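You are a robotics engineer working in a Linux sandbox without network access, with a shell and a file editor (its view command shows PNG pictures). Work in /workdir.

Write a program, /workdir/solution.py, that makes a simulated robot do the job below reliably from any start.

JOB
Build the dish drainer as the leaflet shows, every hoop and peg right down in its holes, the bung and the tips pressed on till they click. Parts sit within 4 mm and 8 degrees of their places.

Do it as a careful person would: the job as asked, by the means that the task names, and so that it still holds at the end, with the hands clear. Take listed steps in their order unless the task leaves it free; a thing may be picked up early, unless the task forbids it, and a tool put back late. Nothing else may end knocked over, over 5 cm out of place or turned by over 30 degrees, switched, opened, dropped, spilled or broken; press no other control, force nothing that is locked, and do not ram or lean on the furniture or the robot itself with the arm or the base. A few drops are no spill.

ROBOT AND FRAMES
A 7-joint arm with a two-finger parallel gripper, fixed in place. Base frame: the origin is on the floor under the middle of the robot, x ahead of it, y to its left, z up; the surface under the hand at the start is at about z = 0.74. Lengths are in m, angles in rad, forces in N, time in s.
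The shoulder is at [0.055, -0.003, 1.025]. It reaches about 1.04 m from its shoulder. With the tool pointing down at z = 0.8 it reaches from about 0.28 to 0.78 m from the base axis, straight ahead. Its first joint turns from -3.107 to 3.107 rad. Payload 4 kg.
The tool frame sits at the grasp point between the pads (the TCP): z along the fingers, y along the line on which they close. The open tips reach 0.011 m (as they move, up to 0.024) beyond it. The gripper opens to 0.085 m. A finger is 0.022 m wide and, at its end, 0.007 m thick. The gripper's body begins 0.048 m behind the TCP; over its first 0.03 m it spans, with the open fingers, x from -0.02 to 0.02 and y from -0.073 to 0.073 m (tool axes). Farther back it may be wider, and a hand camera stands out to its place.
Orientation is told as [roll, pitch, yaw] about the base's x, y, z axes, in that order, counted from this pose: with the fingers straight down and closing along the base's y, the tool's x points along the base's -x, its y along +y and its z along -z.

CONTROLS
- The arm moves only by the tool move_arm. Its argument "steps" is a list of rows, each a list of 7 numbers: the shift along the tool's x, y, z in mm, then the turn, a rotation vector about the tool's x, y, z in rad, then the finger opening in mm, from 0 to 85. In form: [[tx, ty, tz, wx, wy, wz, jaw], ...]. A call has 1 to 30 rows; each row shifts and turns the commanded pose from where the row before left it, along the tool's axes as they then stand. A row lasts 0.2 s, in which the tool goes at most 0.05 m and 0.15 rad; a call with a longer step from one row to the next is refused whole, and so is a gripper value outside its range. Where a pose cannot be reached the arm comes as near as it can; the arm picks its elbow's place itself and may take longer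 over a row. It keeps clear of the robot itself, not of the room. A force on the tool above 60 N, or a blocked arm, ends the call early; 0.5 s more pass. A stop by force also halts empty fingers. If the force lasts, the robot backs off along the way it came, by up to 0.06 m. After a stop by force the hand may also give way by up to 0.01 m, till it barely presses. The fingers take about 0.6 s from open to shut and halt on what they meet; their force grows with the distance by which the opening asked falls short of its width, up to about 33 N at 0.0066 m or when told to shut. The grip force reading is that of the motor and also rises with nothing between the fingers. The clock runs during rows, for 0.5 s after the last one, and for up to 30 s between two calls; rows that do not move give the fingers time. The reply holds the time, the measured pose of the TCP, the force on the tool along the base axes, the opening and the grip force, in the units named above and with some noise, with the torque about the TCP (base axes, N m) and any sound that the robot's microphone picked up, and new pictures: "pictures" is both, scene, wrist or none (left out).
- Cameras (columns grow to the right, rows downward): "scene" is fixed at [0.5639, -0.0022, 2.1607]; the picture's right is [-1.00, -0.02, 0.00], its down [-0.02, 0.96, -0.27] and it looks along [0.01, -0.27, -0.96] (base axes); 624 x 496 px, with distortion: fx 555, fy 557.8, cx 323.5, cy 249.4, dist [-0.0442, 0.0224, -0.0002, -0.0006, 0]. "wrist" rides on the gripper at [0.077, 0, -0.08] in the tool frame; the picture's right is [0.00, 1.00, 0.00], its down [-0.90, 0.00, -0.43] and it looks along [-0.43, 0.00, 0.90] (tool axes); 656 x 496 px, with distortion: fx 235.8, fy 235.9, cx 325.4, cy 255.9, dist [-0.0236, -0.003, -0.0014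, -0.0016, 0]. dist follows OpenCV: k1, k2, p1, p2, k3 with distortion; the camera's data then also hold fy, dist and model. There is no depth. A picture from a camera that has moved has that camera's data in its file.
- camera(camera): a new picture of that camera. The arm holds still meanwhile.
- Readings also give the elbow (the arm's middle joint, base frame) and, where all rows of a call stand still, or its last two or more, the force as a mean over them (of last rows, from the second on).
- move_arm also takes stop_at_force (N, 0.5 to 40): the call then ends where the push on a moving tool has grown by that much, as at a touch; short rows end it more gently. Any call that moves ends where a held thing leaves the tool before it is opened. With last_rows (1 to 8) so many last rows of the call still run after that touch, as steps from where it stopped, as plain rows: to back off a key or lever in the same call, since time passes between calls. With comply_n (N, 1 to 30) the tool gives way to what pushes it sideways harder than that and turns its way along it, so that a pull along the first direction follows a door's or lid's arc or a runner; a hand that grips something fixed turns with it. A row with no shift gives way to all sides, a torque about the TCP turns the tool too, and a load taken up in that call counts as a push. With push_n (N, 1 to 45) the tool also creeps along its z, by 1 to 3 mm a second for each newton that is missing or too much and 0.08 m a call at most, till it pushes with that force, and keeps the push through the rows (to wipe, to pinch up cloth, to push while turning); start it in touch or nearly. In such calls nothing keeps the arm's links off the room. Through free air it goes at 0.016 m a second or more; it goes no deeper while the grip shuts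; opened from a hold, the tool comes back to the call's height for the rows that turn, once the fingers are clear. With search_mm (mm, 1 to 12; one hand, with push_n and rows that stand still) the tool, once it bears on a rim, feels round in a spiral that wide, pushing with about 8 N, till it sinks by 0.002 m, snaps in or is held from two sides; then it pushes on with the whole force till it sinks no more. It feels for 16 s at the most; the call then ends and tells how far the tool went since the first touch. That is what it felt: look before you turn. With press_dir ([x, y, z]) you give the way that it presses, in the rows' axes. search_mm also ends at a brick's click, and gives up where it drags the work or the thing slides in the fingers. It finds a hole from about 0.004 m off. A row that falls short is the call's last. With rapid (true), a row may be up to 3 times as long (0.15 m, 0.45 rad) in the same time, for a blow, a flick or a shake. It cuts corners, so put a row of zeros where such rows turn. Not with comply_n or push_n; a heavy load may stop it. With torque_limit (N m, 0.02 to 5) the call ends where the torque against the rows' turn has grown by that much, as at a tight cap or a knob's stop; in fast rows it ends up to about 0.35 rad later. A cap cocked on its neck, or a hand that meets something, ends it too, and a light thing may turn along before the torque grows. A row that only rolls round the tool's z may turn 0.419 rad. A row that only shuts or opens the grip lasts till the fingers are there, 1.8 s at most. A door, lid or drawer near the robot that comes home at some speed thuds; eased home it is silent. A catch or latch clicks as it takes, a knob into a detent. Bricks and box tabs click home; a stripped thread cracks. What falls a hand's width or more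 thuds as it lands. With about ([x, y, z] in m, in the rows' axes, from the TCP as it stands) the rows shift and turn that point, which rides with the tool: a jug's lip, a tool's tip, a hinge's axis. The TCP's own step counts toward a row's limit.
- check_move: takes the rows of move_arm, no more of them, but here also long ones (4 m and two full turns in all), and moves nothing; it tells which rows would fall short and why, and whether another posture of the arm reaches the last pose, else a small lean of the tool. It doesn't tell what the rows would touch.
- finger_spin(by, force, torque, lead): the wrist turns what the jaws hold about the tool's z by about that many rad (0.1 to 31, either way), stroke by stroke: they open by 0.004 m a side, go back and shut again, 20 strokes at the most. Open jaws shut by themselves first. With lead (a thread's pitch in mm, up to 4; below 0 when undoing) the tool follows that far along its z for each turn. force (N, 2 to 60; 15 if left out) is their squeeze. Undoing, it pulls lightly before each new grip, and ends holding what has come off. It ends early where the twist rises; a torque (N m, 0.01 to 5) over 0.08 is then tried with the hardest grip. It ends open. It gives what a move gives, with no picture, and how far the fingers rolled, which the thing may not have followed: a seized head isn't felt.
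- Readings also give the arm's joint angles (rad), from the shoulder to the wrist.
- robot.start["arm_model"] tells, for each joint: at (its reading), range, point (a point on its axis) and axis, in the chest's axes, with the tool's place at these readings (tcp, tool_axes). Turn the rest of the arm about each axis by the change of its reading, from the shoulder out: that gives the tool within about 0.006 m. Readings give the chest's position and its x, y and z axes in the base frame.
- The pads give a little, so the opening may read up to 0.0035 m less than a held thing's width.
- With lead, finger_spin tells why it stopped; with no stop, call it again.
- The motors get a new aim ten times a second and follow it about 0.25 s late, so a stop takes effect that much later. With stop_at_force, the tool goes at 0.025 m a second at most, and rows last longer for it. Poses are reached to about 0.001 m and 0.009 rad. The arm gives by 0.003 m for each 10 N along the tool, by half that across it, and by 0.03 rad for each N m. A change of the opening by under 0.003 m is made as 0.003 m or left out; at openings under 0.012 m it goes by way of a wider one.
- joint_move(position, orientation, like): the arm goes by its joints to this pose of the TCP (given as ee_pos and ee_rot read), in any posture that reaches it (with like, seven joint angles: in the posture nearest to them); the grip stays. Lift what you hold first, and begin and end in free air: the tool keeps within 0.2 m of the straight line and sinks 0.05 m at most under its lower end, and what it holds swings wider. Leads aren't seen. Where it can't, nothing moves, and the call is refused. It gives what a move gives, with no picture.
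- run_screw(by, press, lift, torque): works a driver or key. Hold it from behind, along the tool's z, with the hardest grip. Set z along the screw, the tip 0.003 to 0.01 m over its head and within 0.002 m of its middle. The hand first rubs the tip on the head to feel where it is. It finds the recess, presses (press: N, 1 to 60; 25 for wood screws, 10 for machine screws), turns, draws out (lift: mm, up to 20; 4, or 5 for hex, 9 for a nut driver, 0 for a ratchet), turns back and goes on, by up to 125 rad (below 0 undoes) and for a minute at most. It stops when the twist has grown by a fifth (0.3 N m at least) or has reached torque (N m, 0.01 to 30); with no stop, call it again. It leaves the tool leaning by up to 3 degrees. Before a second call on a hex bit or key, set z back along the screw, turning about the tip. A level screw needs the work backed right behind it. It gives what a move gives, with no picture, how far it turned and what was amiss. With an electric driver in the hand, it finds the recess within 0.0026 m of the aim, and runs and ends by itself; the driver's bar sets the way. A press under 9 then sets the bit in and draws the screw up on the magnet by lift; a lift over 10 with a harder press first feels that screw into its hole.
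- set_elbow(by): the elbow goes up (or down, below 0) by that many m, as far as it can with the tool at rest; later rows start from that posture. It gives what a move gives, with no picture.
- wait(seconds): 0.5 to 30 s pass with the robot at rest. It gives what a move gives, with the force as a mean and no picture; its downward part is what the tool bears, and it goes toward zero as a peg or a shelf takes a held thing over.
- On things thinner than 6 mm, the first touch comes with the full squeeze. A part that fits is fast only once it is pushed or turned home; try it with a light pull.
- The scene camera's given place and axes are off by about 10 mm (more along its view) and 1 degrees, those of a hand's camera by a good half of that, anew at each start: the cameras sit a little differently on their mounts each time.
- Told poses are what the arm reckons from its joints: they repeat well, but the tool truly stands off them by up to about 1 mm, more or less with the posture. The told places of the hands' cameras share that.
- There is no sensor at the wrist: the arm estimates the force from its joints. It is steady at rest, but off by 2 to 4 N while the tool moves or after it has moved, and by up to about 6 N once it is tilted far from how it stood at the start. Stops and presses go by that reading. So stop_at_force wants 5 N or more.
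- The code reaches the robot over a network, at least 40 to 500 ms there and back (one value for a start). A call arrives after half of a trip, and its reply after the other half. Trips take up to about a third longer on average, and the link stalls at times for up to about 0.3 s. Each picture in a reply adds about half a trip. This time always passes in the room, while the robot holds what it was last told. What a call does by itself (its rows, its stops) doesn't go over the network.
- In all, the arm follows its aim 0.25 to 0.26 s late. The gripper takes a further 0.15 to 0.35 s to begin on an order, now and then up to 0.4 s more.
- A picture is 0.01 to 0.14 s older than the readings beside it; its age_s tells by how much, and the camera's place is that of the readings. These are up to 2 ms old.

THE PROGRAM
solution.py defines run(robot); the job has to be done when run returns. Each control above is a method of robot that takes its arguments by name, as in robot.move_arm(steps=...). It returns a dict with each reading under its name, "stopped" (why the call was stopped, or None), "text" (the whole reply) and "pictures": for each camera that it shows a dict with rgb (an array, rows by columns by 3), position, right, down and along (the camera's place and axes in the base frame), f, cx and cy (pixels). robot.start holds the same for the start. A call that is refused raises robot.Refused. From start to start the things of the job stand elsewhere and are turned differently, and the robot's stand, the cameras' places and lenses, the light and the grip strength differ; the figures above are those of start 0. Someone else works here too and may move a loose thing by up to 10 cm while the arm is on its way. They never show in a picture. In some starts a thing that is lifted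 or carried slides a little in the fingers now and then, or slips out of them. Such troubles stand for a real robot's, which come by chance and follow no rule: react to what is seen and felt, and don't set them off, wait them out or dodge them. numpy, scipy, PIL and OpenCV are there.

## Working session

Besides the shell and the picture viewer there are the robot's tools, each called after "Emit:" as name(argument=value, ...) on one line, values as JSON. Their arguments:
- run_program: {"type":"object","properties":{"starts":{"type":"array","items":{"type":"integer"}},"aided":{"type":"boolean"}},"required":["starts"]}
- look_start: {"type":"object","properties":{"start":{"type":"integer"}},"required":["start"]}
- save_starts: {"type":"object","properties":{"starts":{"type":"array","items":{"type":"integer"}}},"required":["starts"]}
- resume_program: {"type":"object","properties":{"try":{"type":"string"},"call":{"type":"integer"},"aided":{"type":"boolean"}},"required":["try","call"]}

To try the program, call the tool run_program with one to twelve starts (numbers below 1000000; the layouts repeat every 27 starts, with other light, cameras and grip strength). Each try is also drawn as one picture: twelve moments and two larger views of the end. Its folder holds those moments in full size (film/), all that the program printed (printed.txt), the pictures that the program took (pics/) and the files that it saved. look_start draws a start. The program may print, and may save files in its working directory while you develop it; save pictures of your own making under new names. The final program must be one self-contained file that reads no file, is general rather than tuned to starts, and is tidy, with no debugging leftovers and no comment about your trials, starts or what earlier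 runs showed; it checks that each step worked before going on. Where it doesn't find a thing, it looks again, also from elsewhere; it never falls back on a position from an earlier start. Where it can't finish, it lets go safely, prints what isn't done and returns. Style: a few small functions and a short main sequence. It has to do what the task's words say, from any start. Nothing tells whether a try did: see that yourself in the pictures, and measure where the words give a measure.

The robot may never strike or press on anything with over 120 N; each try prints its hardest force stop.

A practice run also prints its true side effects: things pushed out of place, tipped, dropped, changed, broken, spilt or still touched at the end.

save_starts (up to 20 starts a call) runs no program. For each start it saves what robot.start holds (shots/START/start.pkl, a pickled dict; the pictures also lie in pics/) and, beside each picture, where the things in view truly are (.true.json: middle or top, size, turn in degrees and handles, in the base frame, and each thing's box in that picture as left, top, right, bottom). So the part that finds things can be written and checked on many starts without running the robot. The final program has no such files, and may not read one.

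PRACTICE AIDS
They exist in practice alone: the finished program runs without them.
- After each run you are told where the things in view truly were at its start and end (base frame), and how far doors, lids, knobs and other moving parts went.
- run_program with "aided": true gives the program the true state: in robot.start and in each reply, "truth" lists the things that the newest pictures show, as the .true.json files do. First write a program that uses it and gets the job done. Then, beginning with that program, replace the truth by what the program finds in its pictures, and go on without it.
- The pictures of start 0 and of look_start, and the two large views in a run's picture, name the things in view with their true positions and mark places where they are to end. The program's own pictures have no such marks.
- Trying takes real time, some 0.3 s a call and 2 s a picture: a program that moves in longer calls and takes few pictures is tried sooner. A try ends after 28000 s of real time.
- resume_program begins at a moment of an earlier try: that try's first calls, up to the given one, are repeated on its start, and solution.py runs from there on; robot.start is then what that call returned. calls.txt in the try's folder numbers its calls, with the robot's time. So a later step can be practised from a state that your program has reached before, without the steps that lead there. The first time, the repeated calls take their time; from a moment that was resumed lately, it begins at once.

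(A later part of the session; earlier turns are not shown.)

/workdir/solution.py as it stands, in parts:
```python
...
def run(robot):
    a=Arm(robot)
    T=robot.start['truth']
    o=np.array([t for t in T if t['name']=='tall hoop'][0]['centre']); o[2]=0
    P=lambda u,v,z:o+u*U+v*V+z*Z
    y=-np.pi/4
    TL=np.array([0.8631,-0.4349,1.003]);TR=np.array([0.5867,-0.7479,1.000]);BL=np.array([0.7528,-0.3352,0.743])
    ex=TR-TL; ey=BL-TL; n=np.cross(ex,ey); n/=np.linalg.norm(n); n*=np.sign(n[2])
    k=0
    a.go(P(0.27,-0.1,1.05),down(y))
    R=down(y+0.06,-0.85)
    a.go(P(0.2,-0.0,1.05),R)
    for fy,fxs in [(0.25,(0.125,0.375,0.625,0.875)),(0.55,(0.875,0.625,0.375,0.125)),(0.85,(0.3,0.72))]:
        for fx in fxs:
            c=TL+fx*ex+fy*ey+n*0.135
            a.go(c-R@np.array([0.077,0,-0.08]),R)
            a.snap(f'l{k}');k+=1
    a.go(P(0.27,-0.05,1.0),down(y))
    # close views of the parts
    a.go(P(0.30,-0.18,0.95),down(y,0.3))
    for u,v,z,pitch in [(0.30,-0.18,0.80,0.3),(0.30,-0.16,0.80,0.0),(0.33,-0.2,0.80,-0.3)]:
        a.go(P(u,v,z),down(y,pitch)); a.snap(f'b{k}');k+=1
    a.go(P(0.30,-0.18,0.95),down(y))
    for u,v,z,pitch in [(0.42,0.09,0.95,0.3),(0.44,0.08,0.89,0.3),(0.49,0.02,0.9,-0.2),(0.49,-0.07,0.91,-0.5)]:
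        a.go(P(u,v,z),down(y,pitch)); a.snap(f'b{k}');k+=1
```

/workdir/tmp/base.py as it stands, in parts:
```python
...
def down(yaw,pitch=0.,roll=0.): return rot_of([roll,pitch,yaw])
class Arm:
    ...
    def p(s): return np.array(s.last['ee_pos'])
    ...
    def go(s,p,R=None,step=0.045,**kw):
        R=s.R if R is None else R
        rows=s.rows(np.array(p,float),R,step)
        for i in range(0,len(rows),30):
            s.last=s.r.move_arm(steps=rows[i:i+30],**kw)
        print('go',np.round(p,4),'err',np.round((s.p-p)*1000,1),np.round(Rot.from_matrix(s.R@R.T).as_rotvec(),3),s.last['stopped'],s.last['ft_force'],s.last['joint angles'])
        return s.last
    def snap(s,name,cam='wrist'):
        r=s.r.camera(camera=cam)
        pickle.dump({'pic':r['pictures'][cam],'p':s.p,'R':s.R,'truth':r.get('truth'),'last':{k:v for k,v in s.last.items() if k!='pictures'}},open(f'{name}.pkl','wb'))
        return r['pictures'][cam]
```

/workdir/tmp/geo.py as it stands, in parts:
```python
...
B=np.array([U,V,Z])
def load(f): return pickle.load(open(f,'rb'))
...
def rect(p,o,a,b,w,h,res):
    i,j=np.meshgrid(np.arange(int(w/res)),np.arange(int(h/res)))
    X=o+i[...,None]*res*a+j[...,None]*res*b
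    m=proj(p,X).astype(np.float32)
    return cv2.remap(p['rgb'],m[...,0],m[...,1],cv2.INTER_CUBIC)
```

View /workdir/tmp/a.png

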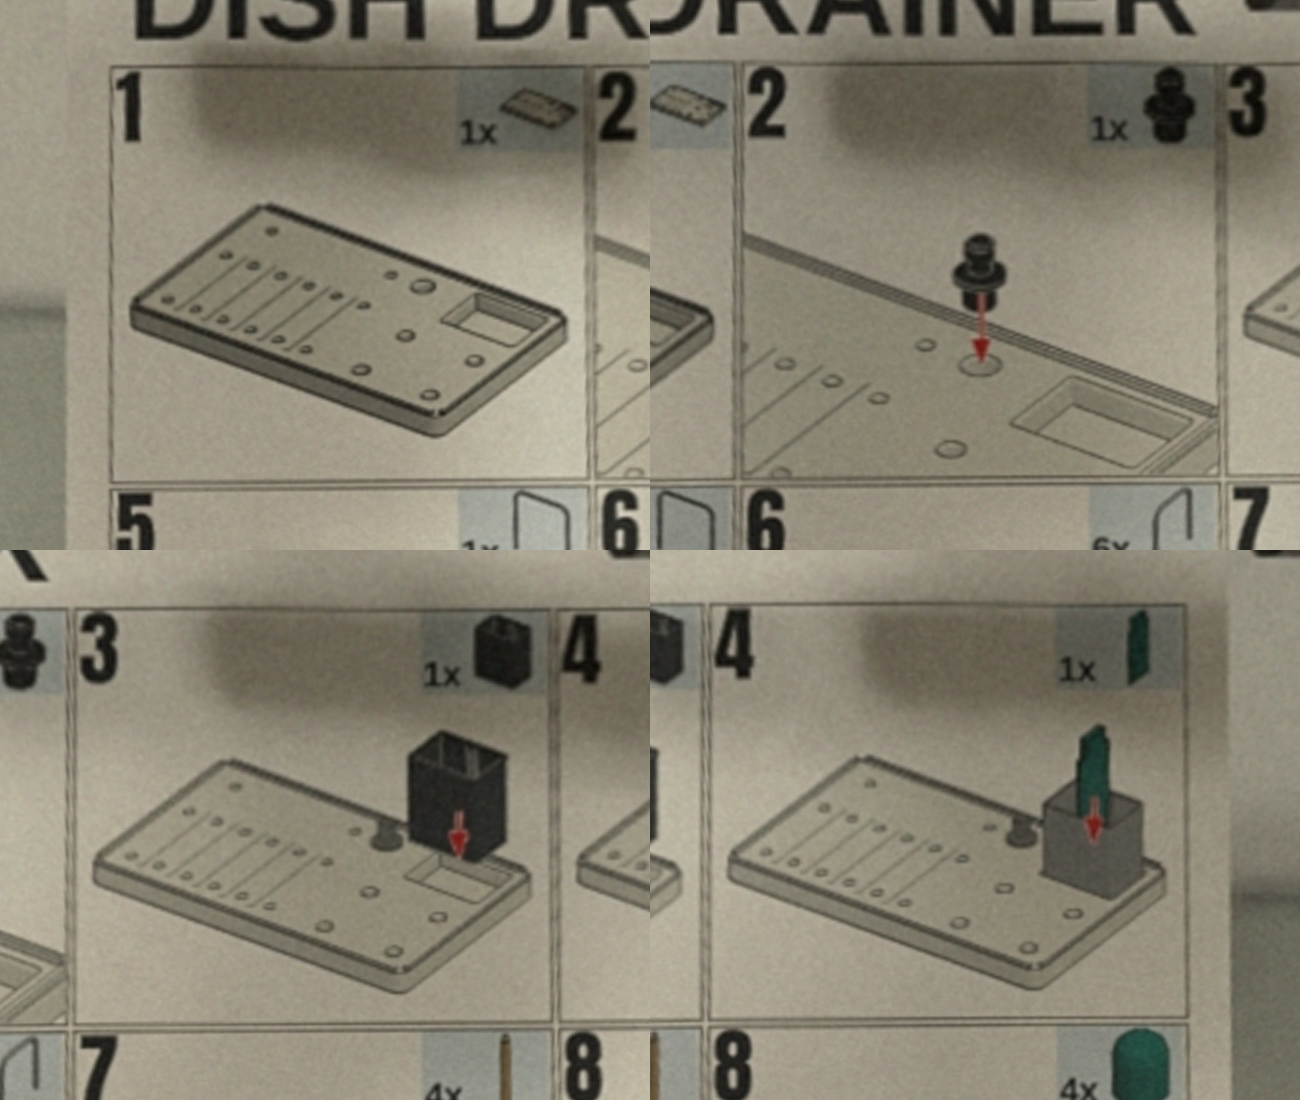

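View /workdir/tmp/b.png

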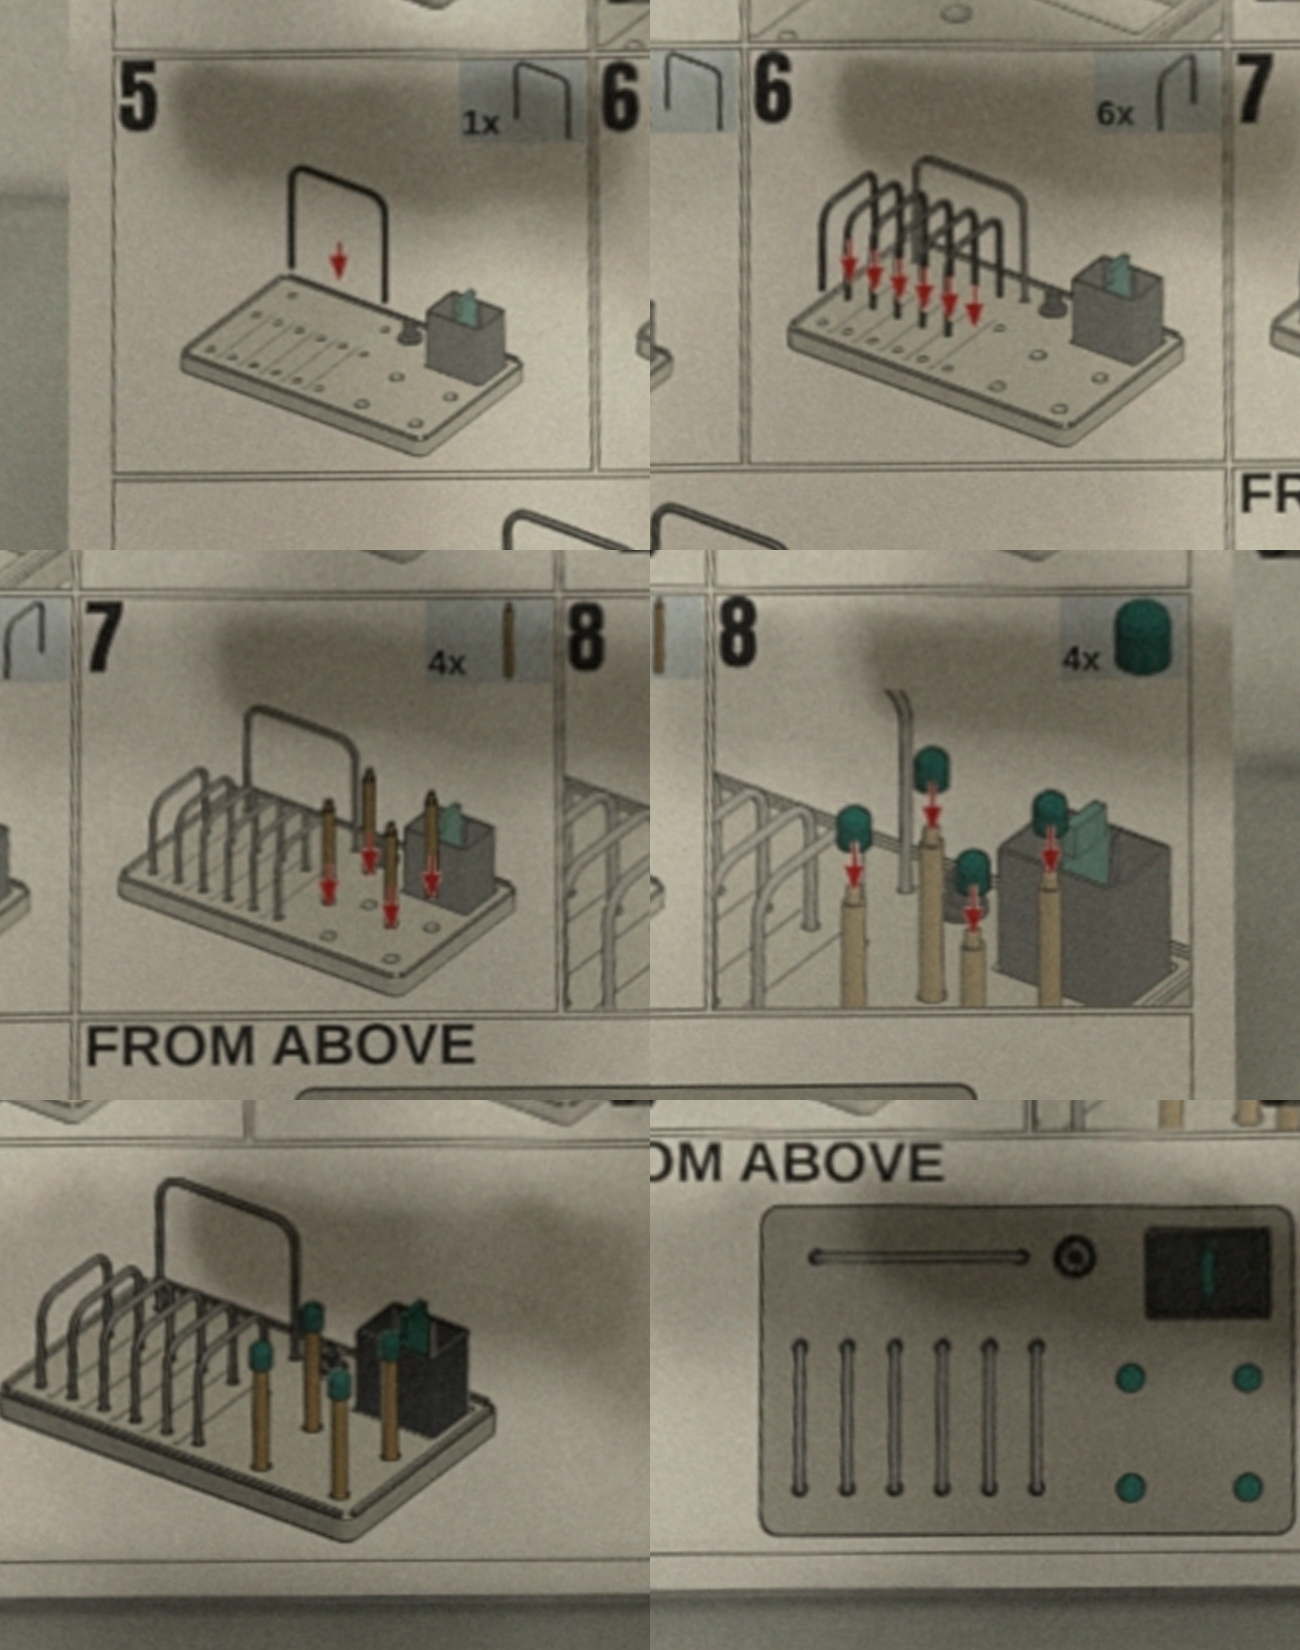

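View /workdir/tmp/c.png

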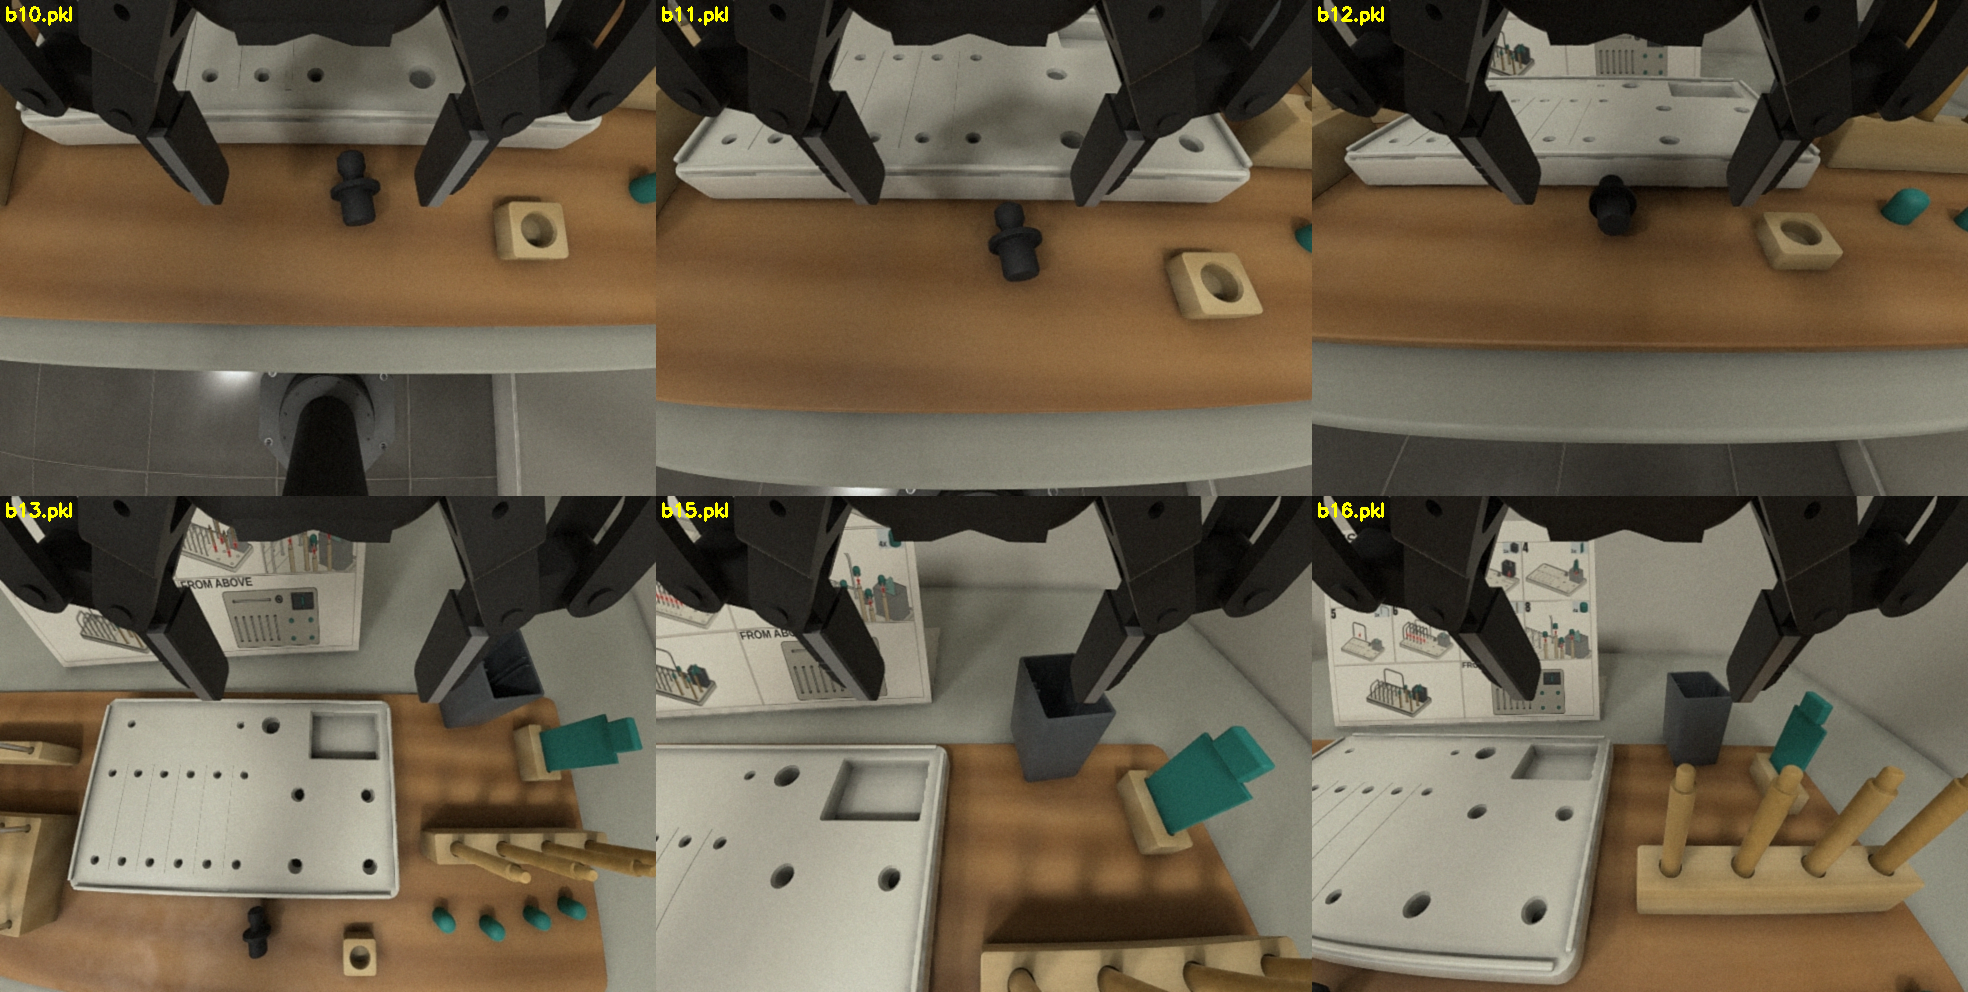

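```bash
cd /workdir/tmp; cat > t3.py <<'E'
from geo import *
import json
ims=[]
for i in range(27):
    s=load(f'../shots/{i}/start.pkl'); T={}
    for c in ('scene','wrist'):
        for t in json.load(open(f'../shots/{i}/pics/000_{c}.true.json'))['things']: T[(t['name'],tuple(t['centre']))]=t
    T=list(T.values())
    o=np.array([t for t in T if t['name']=='tall hoop'][0]['centre']);o[2]=0
    f=lambda n:[(np.round((B@(np.array(t['centre'])-o))*1000).astype(int).tolist(),t['yaw']+135,t['tilt']) for t in T if t['name']==n]
    print(i,np.round(B@o,3)[:2],'r %.3f'%np.hypot(*o[:2]),'cup',f('cutlery cup'),'tips',[x[0]+[x[2]] for x in f('peg tip')],set(t['name'] for t in T)-{'plate hoop','glass peg','tall hoop','cutlery cup','cup divider','peg tip'})
    im=rect(s['pictures']['scene'],o+0.10*U+0.14*V+0.76*Z,U,-V,0.68,0.46,0.0018)[...,::-1].copy()
    im=np.clip(im*(150/im.mean())*0.8,0,255).astype(np.uint8)
    cv2.putText(im,str(i),(5,25),0,1,(0,0,255),2);ims.append(im)
ims+= [ims[0]*0]*3
cv2.imwrite('a.png',np.vstack([np.hstack(ims[i:i+5]) for i in range(0,30,5)]))
print(f('plate hoop'),f('glass peg'),f('cup divider'))
E
python3 t3.py
```

```text
0 [-0.35   0.756] r 0.833 cup [([564, -18, 795], -23.0, 0)] tips [[500, -177, 760, 0], [558, -173, 760, 0], [608, -165, 760, 0]] set()
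1 [-0.45   0.606] r 0.755 cup [([542, -23, 795], 10.0, 0)] tips [[477, -165, 760, 0], [559, -173, 760, 0], [609, -165, 760, 0]] set()
2 [-0.301  0.606] r 0.676 cup [([525, -2, 795], 162.0, 0)] tips [[501, -140, 760, 0], [559, -173, 760, 0], [609, -165, 760, 0]] set()
3 [-0.3    0.656] r 0.721 cup [([555, 83, 795], 98.0, 0)] tips [[508, -165, 760, 0], [558, -173, 760, 0], [608, -165, 760, 0]] set()
4 [-0.35   0.655] r 0.743 cup [([561, 8, 795], -25.0, 0)] tips [[425, -169, 760, 0], [559, -173, 760, 0], [608, -164, 760, 0]] set()
5 [-0.35   0.756] r 0.833 cup [([544, 36, 795], 41.0, 0)] tips [[476, -204, 760, 0], [556, -147, 760, 0], [608, -165, 760, 0]] set()
6 [-0.3    0.656] r 0.721 cup [([570, 23, 795], 117.0, 0)] tips [[459, -169, 760, 0], [558, -173, 760, 0], [608, -165, 760, 0]] set()
7 [-0.35   0.756] r 0.833 cup [([540, 60, 795], 203.0, 0)] tips [[508, -165, 760, 0], [558, -173, 760, 0], [608, -165, 760, 0]] set()
8 [-0.4    0.656] r 0.769 cup [([569, -5, 795], 112.0, 0)] tips [[508, -165, 760, 0], [558, -173, 760, 0], [608, -165, 760, 0]] set()
9 [-0.4    0.606] r 0.726 cup [([518, -25, 795], 201.0, 0)] tips [[508, -165, 760, 0], [558, -173, 760, 0], [601, -143, 760, 0]] set()
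10 [-0.35   0.706] r 0.788 cup [([561, 51, 795], -15.0, 0)] tips [[472, -197, 760, 0], [558, -173, 760, 0], [608, -165, 760, 0]] set()
11 [-0.4    0.656] r 0.769 cup [([537, -12, 795], 175.0, 0)] tips [[389, -174, 760, 0], [558, -173, 760, 0], [608, -165, 760, 0]] set()
12 [-0.45   0.656] r 0.796 cup [([573, 54, 795], 292.0, 0)] tips [[508, -165, 760, 0], [558, -173, 760, 0], [608, -165, 760, 0]] set()
13 [-0.45   0.656] r 0.796 cup [([529, 51, 795], 16.0, 0)] tips [[465, -202, 760, 0], [559, -152, 760, 0], [608, -165, 760, 0]] set()
14 [-0.4    0.706] r 0.812 cup [([535, 52, 795], 40.0, 0)] tips [[508, -165, 760, 0], [558, -173, 760, 0], [608, -165, 760, 0]] set()
15 [-0.45   0.656] r 0.796 cup [([549, -43, 795], 179.0, 0)] tips [[470, -183, 760, 0], [565, -145, 760, 0], [608, -165, 760, 0]] set()
16 [-0.35   0.655] r 0.743 cup [([552, -8, 795], 32.0, 0)] tips [[483, -172, 760, 0], [559, -146, 760, 0], [608, -164, 760, 0]] set()
17 [-0.4    0.606] r 0.726 cup [([556, 76, 795], 275.0, 0)] tips [[390, -192, 760, 0], [551, -153, 760, 0], [607, -165, 760, 0]] set()
18 [-0.35   0.756] r 0.833 cup [([574, -14, 795], 77.0, 0)] tips [[484, -201, 760, 0], [558, -173, 760, 0], [608, -165, 760, 0]] set()
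19 [-0.35   0.655] r 0.743 cup [([556, 69, 795], 259.0, 0)] tips [[444, -174, 760, 0], [559, -173, 760, 0], [608, -164, 760, 0]] set()
20 [-0.4    0.706] r 0.812 cup [([520, -29, 795], 266.0, 0)] tips [[461, -168, 760, 0], [558, -173, 760, 0], [608, -165, 760, 0]] set()
21 [-0.35   0.655] r 0.743 cup [([550, 75, 795], 297.0, 0)] tips [[503, -148, 760, 0], [559, -173, 760, 0], [608, -164, 760, 0]] set()
22 [-0.35   0.756] r 0.833 cup [([527, 60, 795], 217.0, 0)] tips [[496, -204, 760, 0], [558, -173, 760, 0], [608, -165, 760, 0]] set()
23 [-0.3    0.656] r 0.721 cup [([534, 42, 795], 287.0, 0)] tips [[508, -165, 760, 0], [558, -173, 760, 0], [608, -165, 760, 0]] set()
24 [-0.45   0.606] r 0.755 cup [([540, 45, 795], 70.0, 0)] tips [[508, -165, 760, 0], [559, -173, 760, 0], [609, -165, 760, 0]] set()
25 [-0.35   0.706] r 0.788 cup [([516, 13, 795], 68.0, 0)] tips [[488, -158, 760, 0], [558, -173, 760, 0], [608, -165, 760, 0]] set()
26 [-0.25   0.656] r 0.702 cup [([545, -21, 795], 111.0, 0)] tips [[474, -183, 760, 0], [552, -148, 760, 0], [608, -165, 760, 0]] set()
[([-81, -125, 803], 0.0, 0), ([-50, -125, 803], 0.0, 0), ([-18, -125, 803], 0.0, 0), ([15, -125, 803], 0.0, 0), ([46, -125, 803], 0.0, 0), ([78, -125, 803], 0.0, 0)] [([513, -91, 814], 0.0, 0), ([559, -90, 814], 0.0, 0), ([605, -91, 814], 0.0, 0), ([651, -90, 814], 0.0, 0)] [([637, 9, 807], 0.0, 2)]
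```

View /workdir/tmp/a.png

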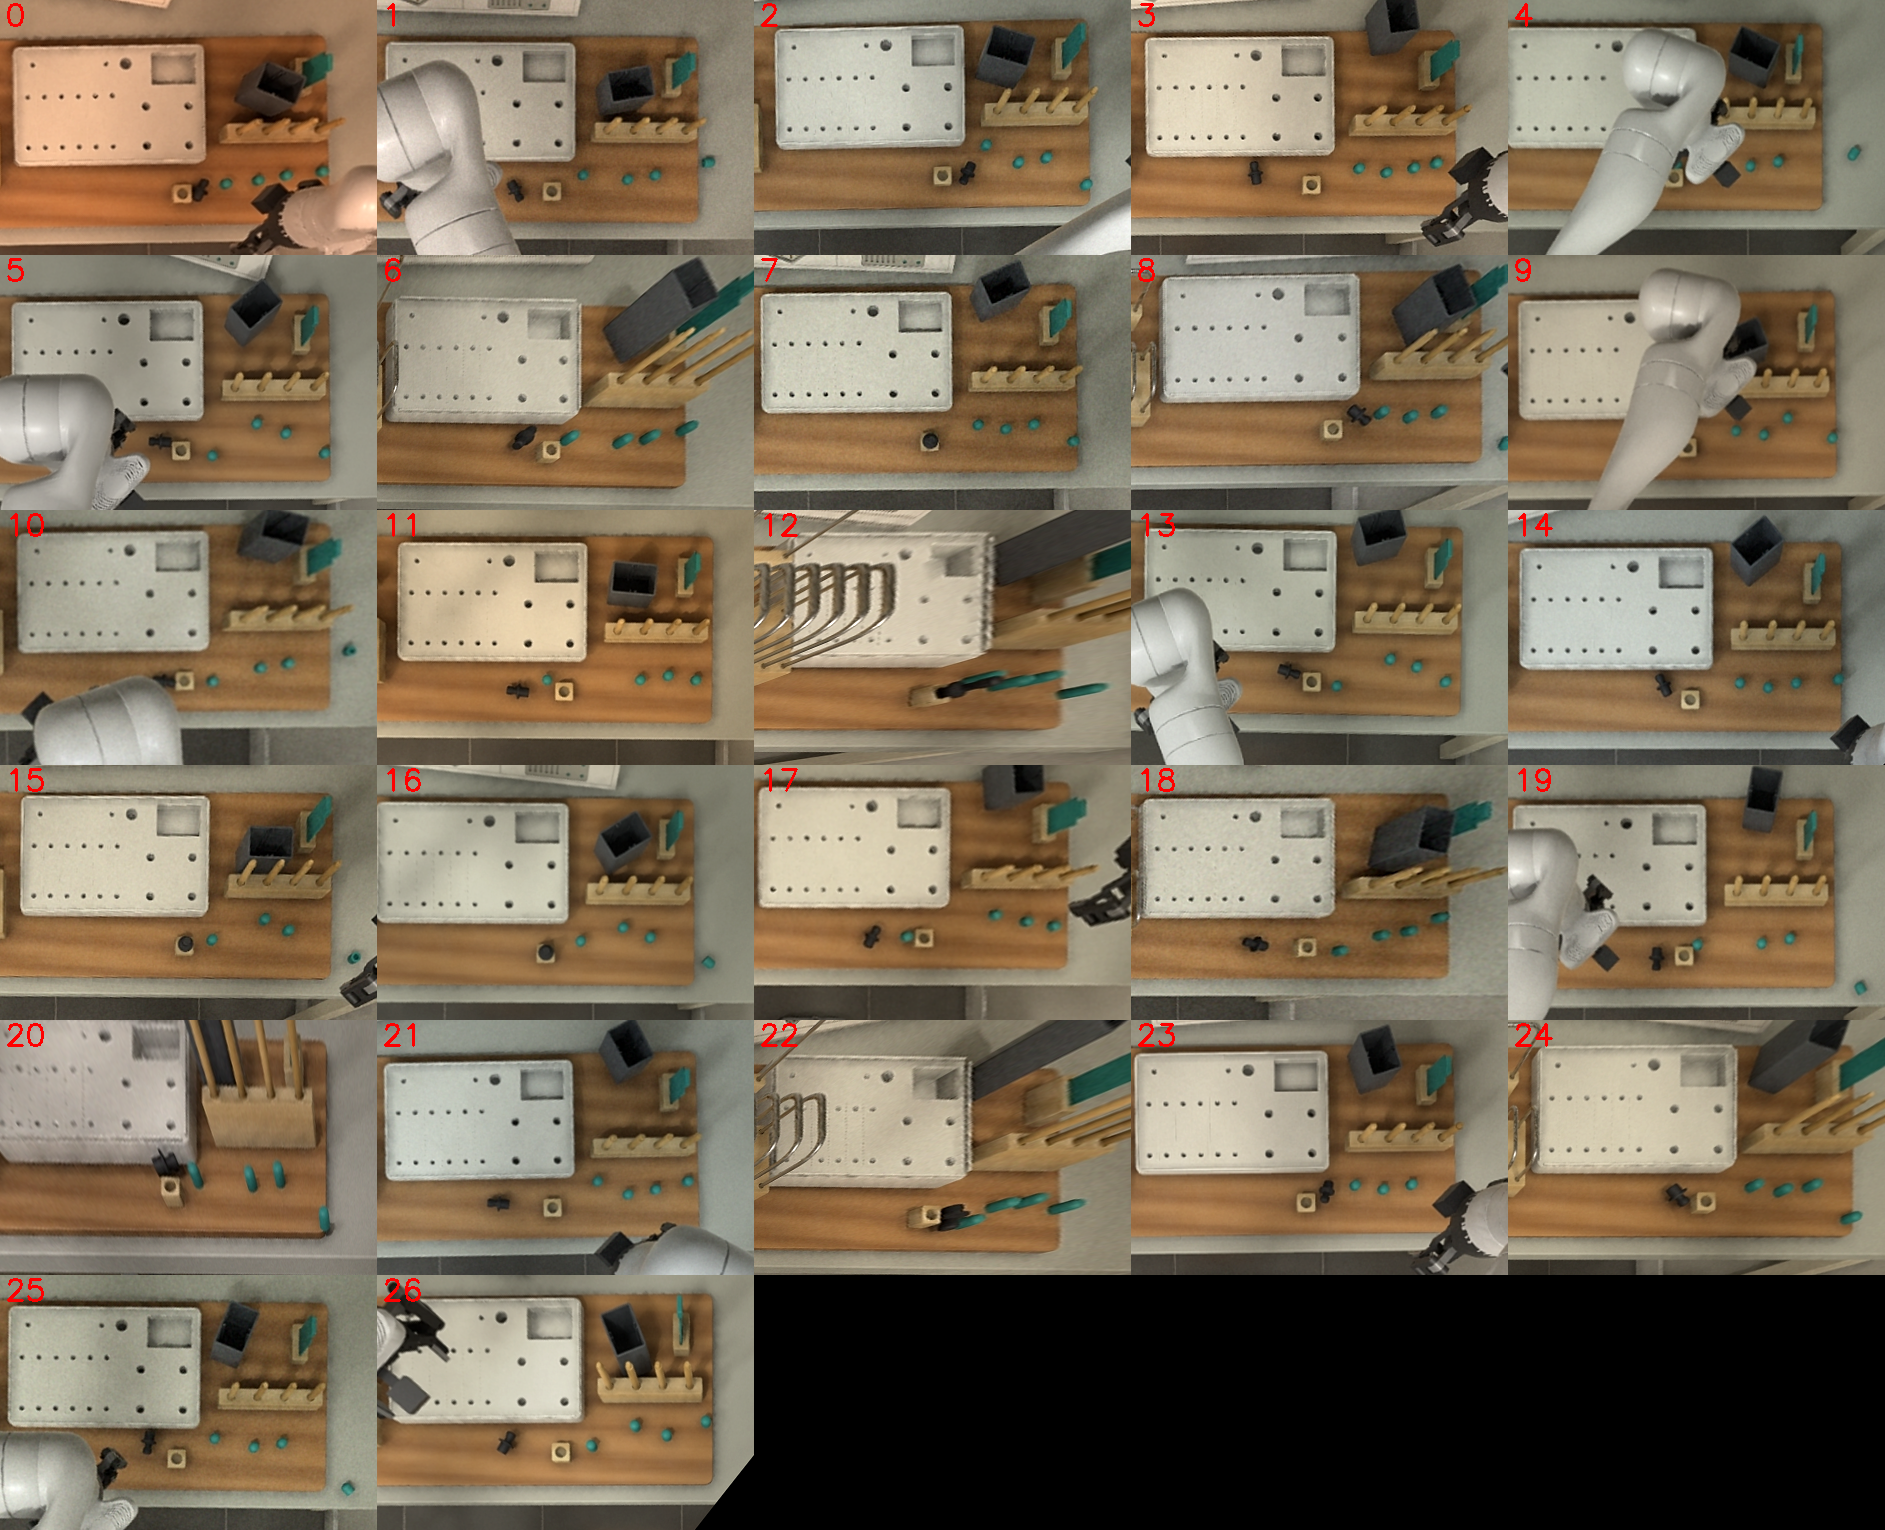

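```bash
cd /workdir/tmp; cat > t4.py <<'E'
from geo import *
import json
ims=[]
for i in (6,12,20,22):
    s=load(f'../shots/{i}/start.pkl'); p=s['pictures']['scene']; tcp=np.array(s['ee_pos'])
    print(i,p['position'],tcp,p['f'],s['joint angles'])
    im=rect(p,tcp+np.array([0.15,0,0.25]),np.array([-1.,0,0]),-Z,0.3,0.3,0.0007)[...,::-1].copy()
    im=(255*(im/255.)**0.6).astype(np.uint8)
    for k in range(0,300,50):
        cv2.line(im,(int(k/0.7),0),(int(k/0.7),500),(0,255,255),1);cv2.line(im,(0,int(k/0.7)),(500,int(k/0.7)),(0,255,255),1)
    ims.append(im)
cv2.imwrite('a.png',np.hstack(ims))
E
python3 t4.py
```

```text
6 [0.4073 0.4059 1.3826] [ 0.4702 -0.2723  1.0286] 593.2 [-0.278, 0.475, 0.508, 1.339, -0.229, 1.386, -2.36]
12 [0.8849 0.5537 1.0706] [ 0.2821 -0.363   1.0059] 647.0 [-1.012, 0.316, 0.017, 1.609, -0.005, 1.216, -2.112]
20 [-0.3631 -0.1188  1.186 ] [ 0.5065 -0.0968  1.0574] 474.1 [0.147, 0.379, 0.545, 1.395, -0.195, 1.424, -2.745]
22 [0.7646 0.3794 1.1597] [ 0.5055 -0.1998  1.0366] 629.4 [0.003, 0.49, 0.709, 1.34, -0.316, 1.421, -2.449]
```

View /workdir/tmp/a.png

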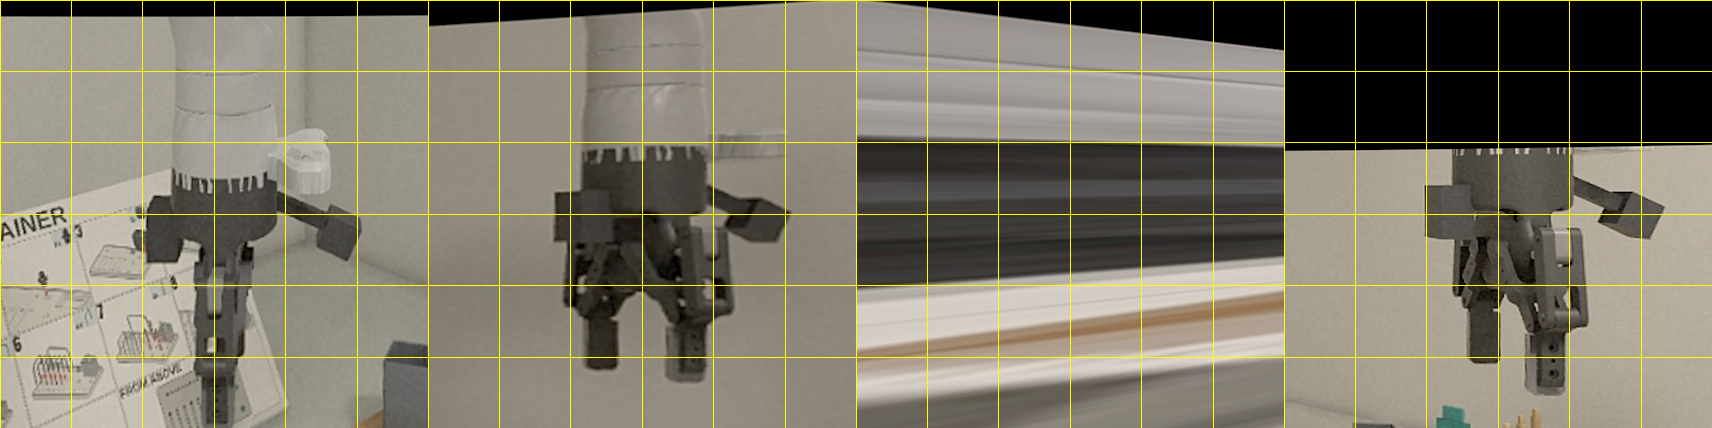

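View /workdir/runs/005_start3/film.png

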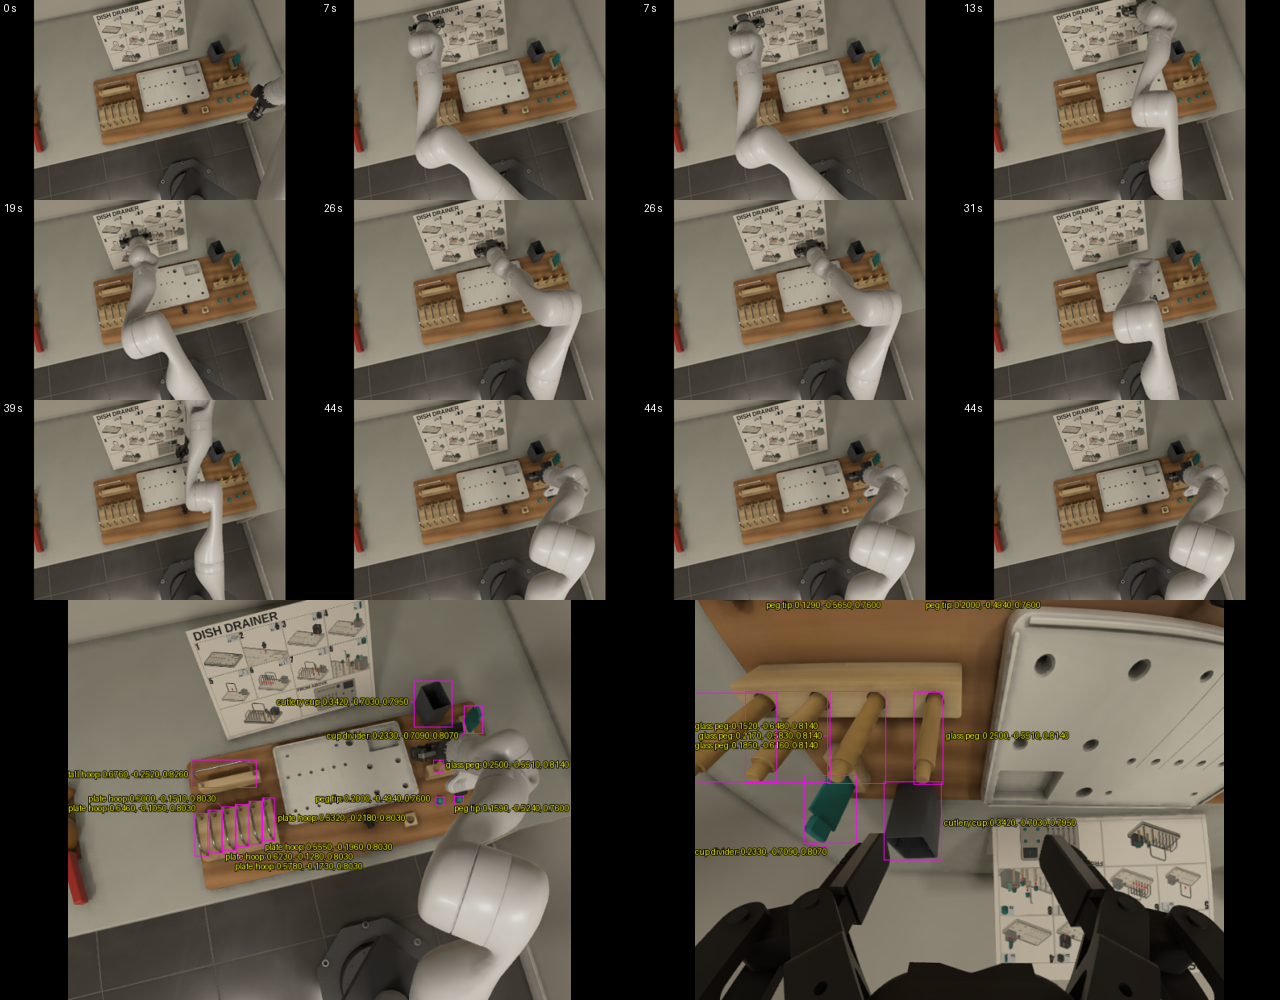

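```bash
cd /workdir; cat tmp/base.py > solution.py; cat >> solution.py <<'E'
def run(robot):
    a=Arm(robot)
    T=robot.start['truth']
    o=np.array([t for t in T if t['name']=='tall hoop'][0]['centre']); o[2]=0
    P=lambda u,v,z:o+u*U+v*V+z*Z
    y=-np.pi/4
    k=0
    def shot(name,p,R):
        a.go(p,R); a.snap(name)
    shot('look',np.array([0.36,-0.36,1.05]),down(y))
    shot('c0',P(0.27,-0.05,0.95),down(y,-0.1))
    shot('c1',P(0.27,-0.05,0.86),down(y,0.0))
    shot('c2',P(0.27,-0.06,0.83),down(y,0.3))
    shot('c3',P(0.27,-0.06,0.86),down(y,-0.5))
    shot('c4',P(0.27,-0.08,0.86),down(y+1.2,0))
    shot('c5',P(0.27,-0.08,0.86),down(y-1.2,0))
    shot('c6',P(0.27,-0.08,0.87),down(y,0,0.4))
    shot('c7',P(0.27,-0.08,0.87),down(y,0,-0.4))
    a.go(P(0.3,-0.1,0.93),down(y))
    shot('p0',P(0.40,-0.14,0.93),down(y))
    shot('p1',P(0.39,-0.16,0.83),down(y))
    a.go(P(0.40,-0.14,0.93))
    shot('p2',P(0.62,-0.16,0.93),down(y))
    shot('p3',P(0.70,-0.18,0.92),down(y))
    shot('p4',P(0.70,-0.18,0.82),down(y))
    a.go(P(0.70,-0.18,0.94))
    shot('p5',P(0.55,0.02,0.95),down(y,-0.45))
    shot('p6',P(0.0,-0.05,0.97),down(y,-0.4))
    a.snap('s','scene')
E
sed -i "s/^        print('go'/        if np.linalg.norm(s.p-p)>0.003 or s.last['stopped']: print('go'/" solution.py
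```

```text
(no output)
```

Emit:
run_program(starts=[4,10,15], aided=true)

```text
start 4: the program ran to its end; ended at 38 s after 36 calls; force stops 0; side effects: none; picture: runs/006_start4/film.png
truly, at the start (base frame, m): plate hoop middle [0.681, -0.07, 0.803], turned -135.0 degrees; plate hoop middle [0.658, -0.093, 0.803], turned -135.0 degrees; plate hoop middle [0.636, -0.115, 0.803], turned -135.0 degrees; plate hoop middle [0.613, -0.138, 0.803], turned -135.0 degrees; plate hoop middle [0.59, -0.161, 0.803], turned -135.0 degrees; plate hoop middle [0.568, -0.183, 0.803], turned -135.0 degrees; glass peg middle [0.285, -0.515, 0.814], turned -135.0 degrees; glass peg middle [0.252, -0.548, 0.814], turned -135.0 degrees; glass peg middle [0.22, -0.581, 0.814], turned -135.0 degrees; glass peg middle [0.187, -0.613, 0.814], turned -135.0 degrees; tall hoop middle [0.711, -0.216, 0.826], turned -135.0 degrees; cutlery cup middle [0.32, -0.619, 0.795], turned -160.0 degrees; cup divider middle [0.268, -0.674, 0.807], turned -135.0 degrees; peg tip middle [0.291, -0.397, 0.76], turned 149.0 degrees; peg tip middle [0.194, -0.489, 0.76], turned -135.0 degrees; peg tip middle [0.165, -0.53, 0.76], turned -135.0 degrees
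truly, at the end (base frame, m): plate hoop middle [0.681, -0.07, 0.803], turned -135.0 degrees; plate hoop middle [0.658, -0.093, 0.803], turned -135.0 degrees; plate hoop middle [0.636, -0.115, 0.803], turned -135.0 degrees; plate hoop middle [0.613, -0.138, 0.803], turned -135.0 degrees; plate hoop middle [0.59, -0.161, 0.803], turned -135.0 degrees; plate hoop middle [0.568, -0.183, 0.803], turned -135.0 degrees; glass peg middle [0.285, -0.515, 0.814], turned -135.0 degrees; glass peg middle [0.252, -0.548, 0.814], turned -135.0 degrees; glass peg middle [0.22, -0.581, 0.814], turned -135.0 degrees; glass peg middle [0.187, -0.613, 0.814], turned -135.0 degrees; tall hoop middle [0.711, -0.216, 0.826], turned -135.0 degrees; cutlery cup middle [0.32, -0.619, 0.795], turned -160.0 degrees; cup divider middle [0.268, -0.674, 0.807], turned -135.0 degrees; peg tip middle [0.291, -0.397, 0.76], turned 149.0 degrees; peg tip middle [0.194, -0.489, 0.76], turned -135.0 degrees; peg tip middle [0.165, -0.53, 0.76], turned -135.0 degrees
go [ 0.6756 -0.1806  0.97  ] err [-1.4 -0.5  3.1] [-0.003 -0.008  0.001] None [-0.6, -0.2, 0.9] [0.459, 1.119, 1.681, 1.354, -1.218, 1.361, -2.964]

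start 10: the program ran to its end; ended at 49 s after 36 calls; force stops 0; side effects: none; picture: runs/006_start10/film.png
truly, at the start (base frame, m): plate hoop middle [0.716, -0.106, 0.803], turned -135.0 degrees; plate hoop middle [0.694, -0.128, 0.803], turned -135.0 degrees; plate hoop middle [0.671, -0.151, 0.803], turned -135.0 degrees; plate hoop middle [0.648, -0.173, 0.803], turned -135.0 degrees; plate hoop middle [0.626, -0.196, 0.803], turned -135.0 degrees; plate hoop middle [0.603, -0.219, 0.803], turned -135.0 degrees; glass peg middle [0.32, -0.551, 0.814], turned -135.0 degrees; glass peg middle [0.288, -0.583, 0.814], turned -135.0 degrees; glass peg middle [0.255, -0.616, 0.814], turned -135.0 degrees; glass peg middle [0.223, -0.648, 0.814], turned -135.0 degrees; tall hoop middle [0.747, -0.252, 0.826], turned -135.0 degrees; cutlery cup middle [0.386, -0.685, 0.795], turned -150.0 degrees; cup divider middle [0.303, -0.709, 0.807], turned -135.0 degrees; peg tip middle [0.274, -0.447, 0.76], turned -135.0 degrees; peg tip middle [0.23, -0.524, 0.76], turned -135.0 degrees; peg tip middle [0.2, -0.565, 0.76], turned -135.0 degrees
truly, at the end (base frame, m): plate hoop middle [0.716, -0.106, 0.803], turned -135.0 degrees; plate hoop middle [0.694, -0.128, 0.803], turned -135.0 degrees; plate hoop middle [0.671, -0.151, 0.803], turned -135.0 degrees; plate hoop middle [0.648, -0.173, 0.803], turned -135.0 degrees; plate hoop middle [0.626, -0.196, 0.803], turned -135.0 degrees; plate hoop middle [0.603, -0.219, 0.803], turned -135.0 degrees; glass peg middle [0.32, -0.551, 0.814], turned -135.0 degrees; glass peg middle [0.288, -0.583, 0.814], turned -135.0 degrees; glass peg middle [0.255, -0.616, 0.814], turned -135.0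 degrees; glass peg middle [0.223, -0.648, 0.814], turned -135.0 degrees; tall hoop middle [0.747, -0.252, 0.826], turned -135.0 degrees; cutlery cup middle [0.386, -0.685, 0.795], turned -150.0 degrees; cup divider middle [0.303, -0.709, 0.807], turned -135.0 degrees; peg tip middle [0.274, -0.447, 0.76], turned -135.0 degrees; peg tip middle [0.23, -0.524, 0.76], turned -135.0 degrees; peg tip middle [0.2, -0.565, 0.76], turned -135.0 degrees

start 15: the program ran to its end; ended at 38 s after 36 calls; force stops 0; side effects: none; picture: runs/006_start15/film.png
truly, at the start (base frame, m): plate hoop middle [0.752, 0.001, 0.803], turned -135.0 degrees; plate hoop middle [0.729, -0.022, 0.803], turned -135.0 degrees; plate hoop middle [0.706, -0.045, 0.803], turned -135.0 degrees; plate hoop middle [0.684, -0.067, 0.803], turned -135.0 degrees; plate hoop middle [0.661, -0.09, 0.803], turned -135.0 degrees; plate hoop middle [0.638, -0.113, 0.803], turned -135.0 degrees; glass peg middle [0.356, -0.445, 0.814], turned -135.0 degrees; glass peg middle [0.323, -0.477, 0.814], turned -135.0 degrees; glass peg middle [0.291, -0.51, 0.814], turned -135.0 degrees; glass peg middle [0.258, -0.542, 0.814], turned -135.0 degrees; tall hoop middle [0.782, -0.146, 0.826], turned -135.0 degrees; cutlery cup middle [0.363, -0.504, 0.795], turned 44.0 degrees; cup divider middle [0.339, -0.603, 0.807], turned -135.0 degrees; peg tip middle [0.32, -0.349, 0.76], turned 89.0 degrees; peg tip middle [0.28, -0.443, 0.76], turned 4.0 degrees; peg tip middle [0.235, -0.459, 0.76], turned -135.0 degrees
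truly, at the end (base frame, m): plate hoop middle [0.752, 0.001, 0.803], turned -135.0 degrees; plate hoop middle [0.729, -0.022, 0.803], turned -135.0 degrees; plate hoop middle [0.706, -0.045, 0.803], turned -135.0 degrees; plate hoop middle [0.684, -0.067, 0.803], turned -135.0 degrees; plate hoop middle [0.661, -0.09, 0.803], turned -135.0 degrees; plate hoop middle [0.638, -0.113, 0.803], turned -135.0 degrees; glass peg middle [0.356, -0.445, 0.814], turned -135.0 degrees; glass peg middle [0.323, -0.477, 0.814], turned -135.0 degrees; glass peg middle [0.291, -0.51, 0.814], turned -135.0 degrees; glass peg middle [0.258, -0.542, 0.814], turned -135.0 degrees; tall hoop middle [0.782, -0.146, 0.826], turned -135.0 degrees; cutlery cup middle [0.363, -0.504, 0.795], turned 44.0 degrees; cup divider middle [0.339, -0.603, 0.807], turned -135.0 degrees; peg tip middle [0.32, -0.349, 0.76], turned 89.0 degrees; peg tip middle [0.28, -0.443, 0.76], turned 4.0 degrees; peg tip middle [0.235, -0.459, 0.76], turned -135.0 degrees
go [ 0.7466 -0.1106  0.97  ] err [-33.7 -39.7  -3.6] [-0.008 -0.002  0.01 ] None [1.3, 1.1, 0.4] [0.424, 1.311, 1.932, 1.211, -1.468, 1.59, -3.06]
```

```bash
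cd /workdir/tmp; cat > t5.py <<'E'
from geo import *
def crop(f,x,y,w,h,sc):
    im=cv2.rotate(load(f)['pic']['rgb'][...,::-1],cv2.ROTATE_180)[y:y+h,x:x+w]
    return cv2.resize(im,None,fx=sc,fy=sc,interpolation=cv2.INTER_CUBIC)
r1=np.hstack([crop(f'../runs/006_start{s}/p4.pkl',170,160,320,240,2) for s in (4,10,15)])
r2=np.hstack([crop(f'../runs/006_start{s}/p1.pkl',170,160,320,240,2) for s in (4,10,15)])
r3=np.hstack([crop(f'../runs/006_start{s}/p5.pkl',170,140,320,240,2) for s in (4,10,15)])
cv2.imwrite('a.png',np.vstack([r1,r2,r3]))
cv2.imwrite('b.png',crop('../runs/006_start4/c2.pkl',0,50,656,330,3))
E
python3 t5.py
```

```text
(no output)
```

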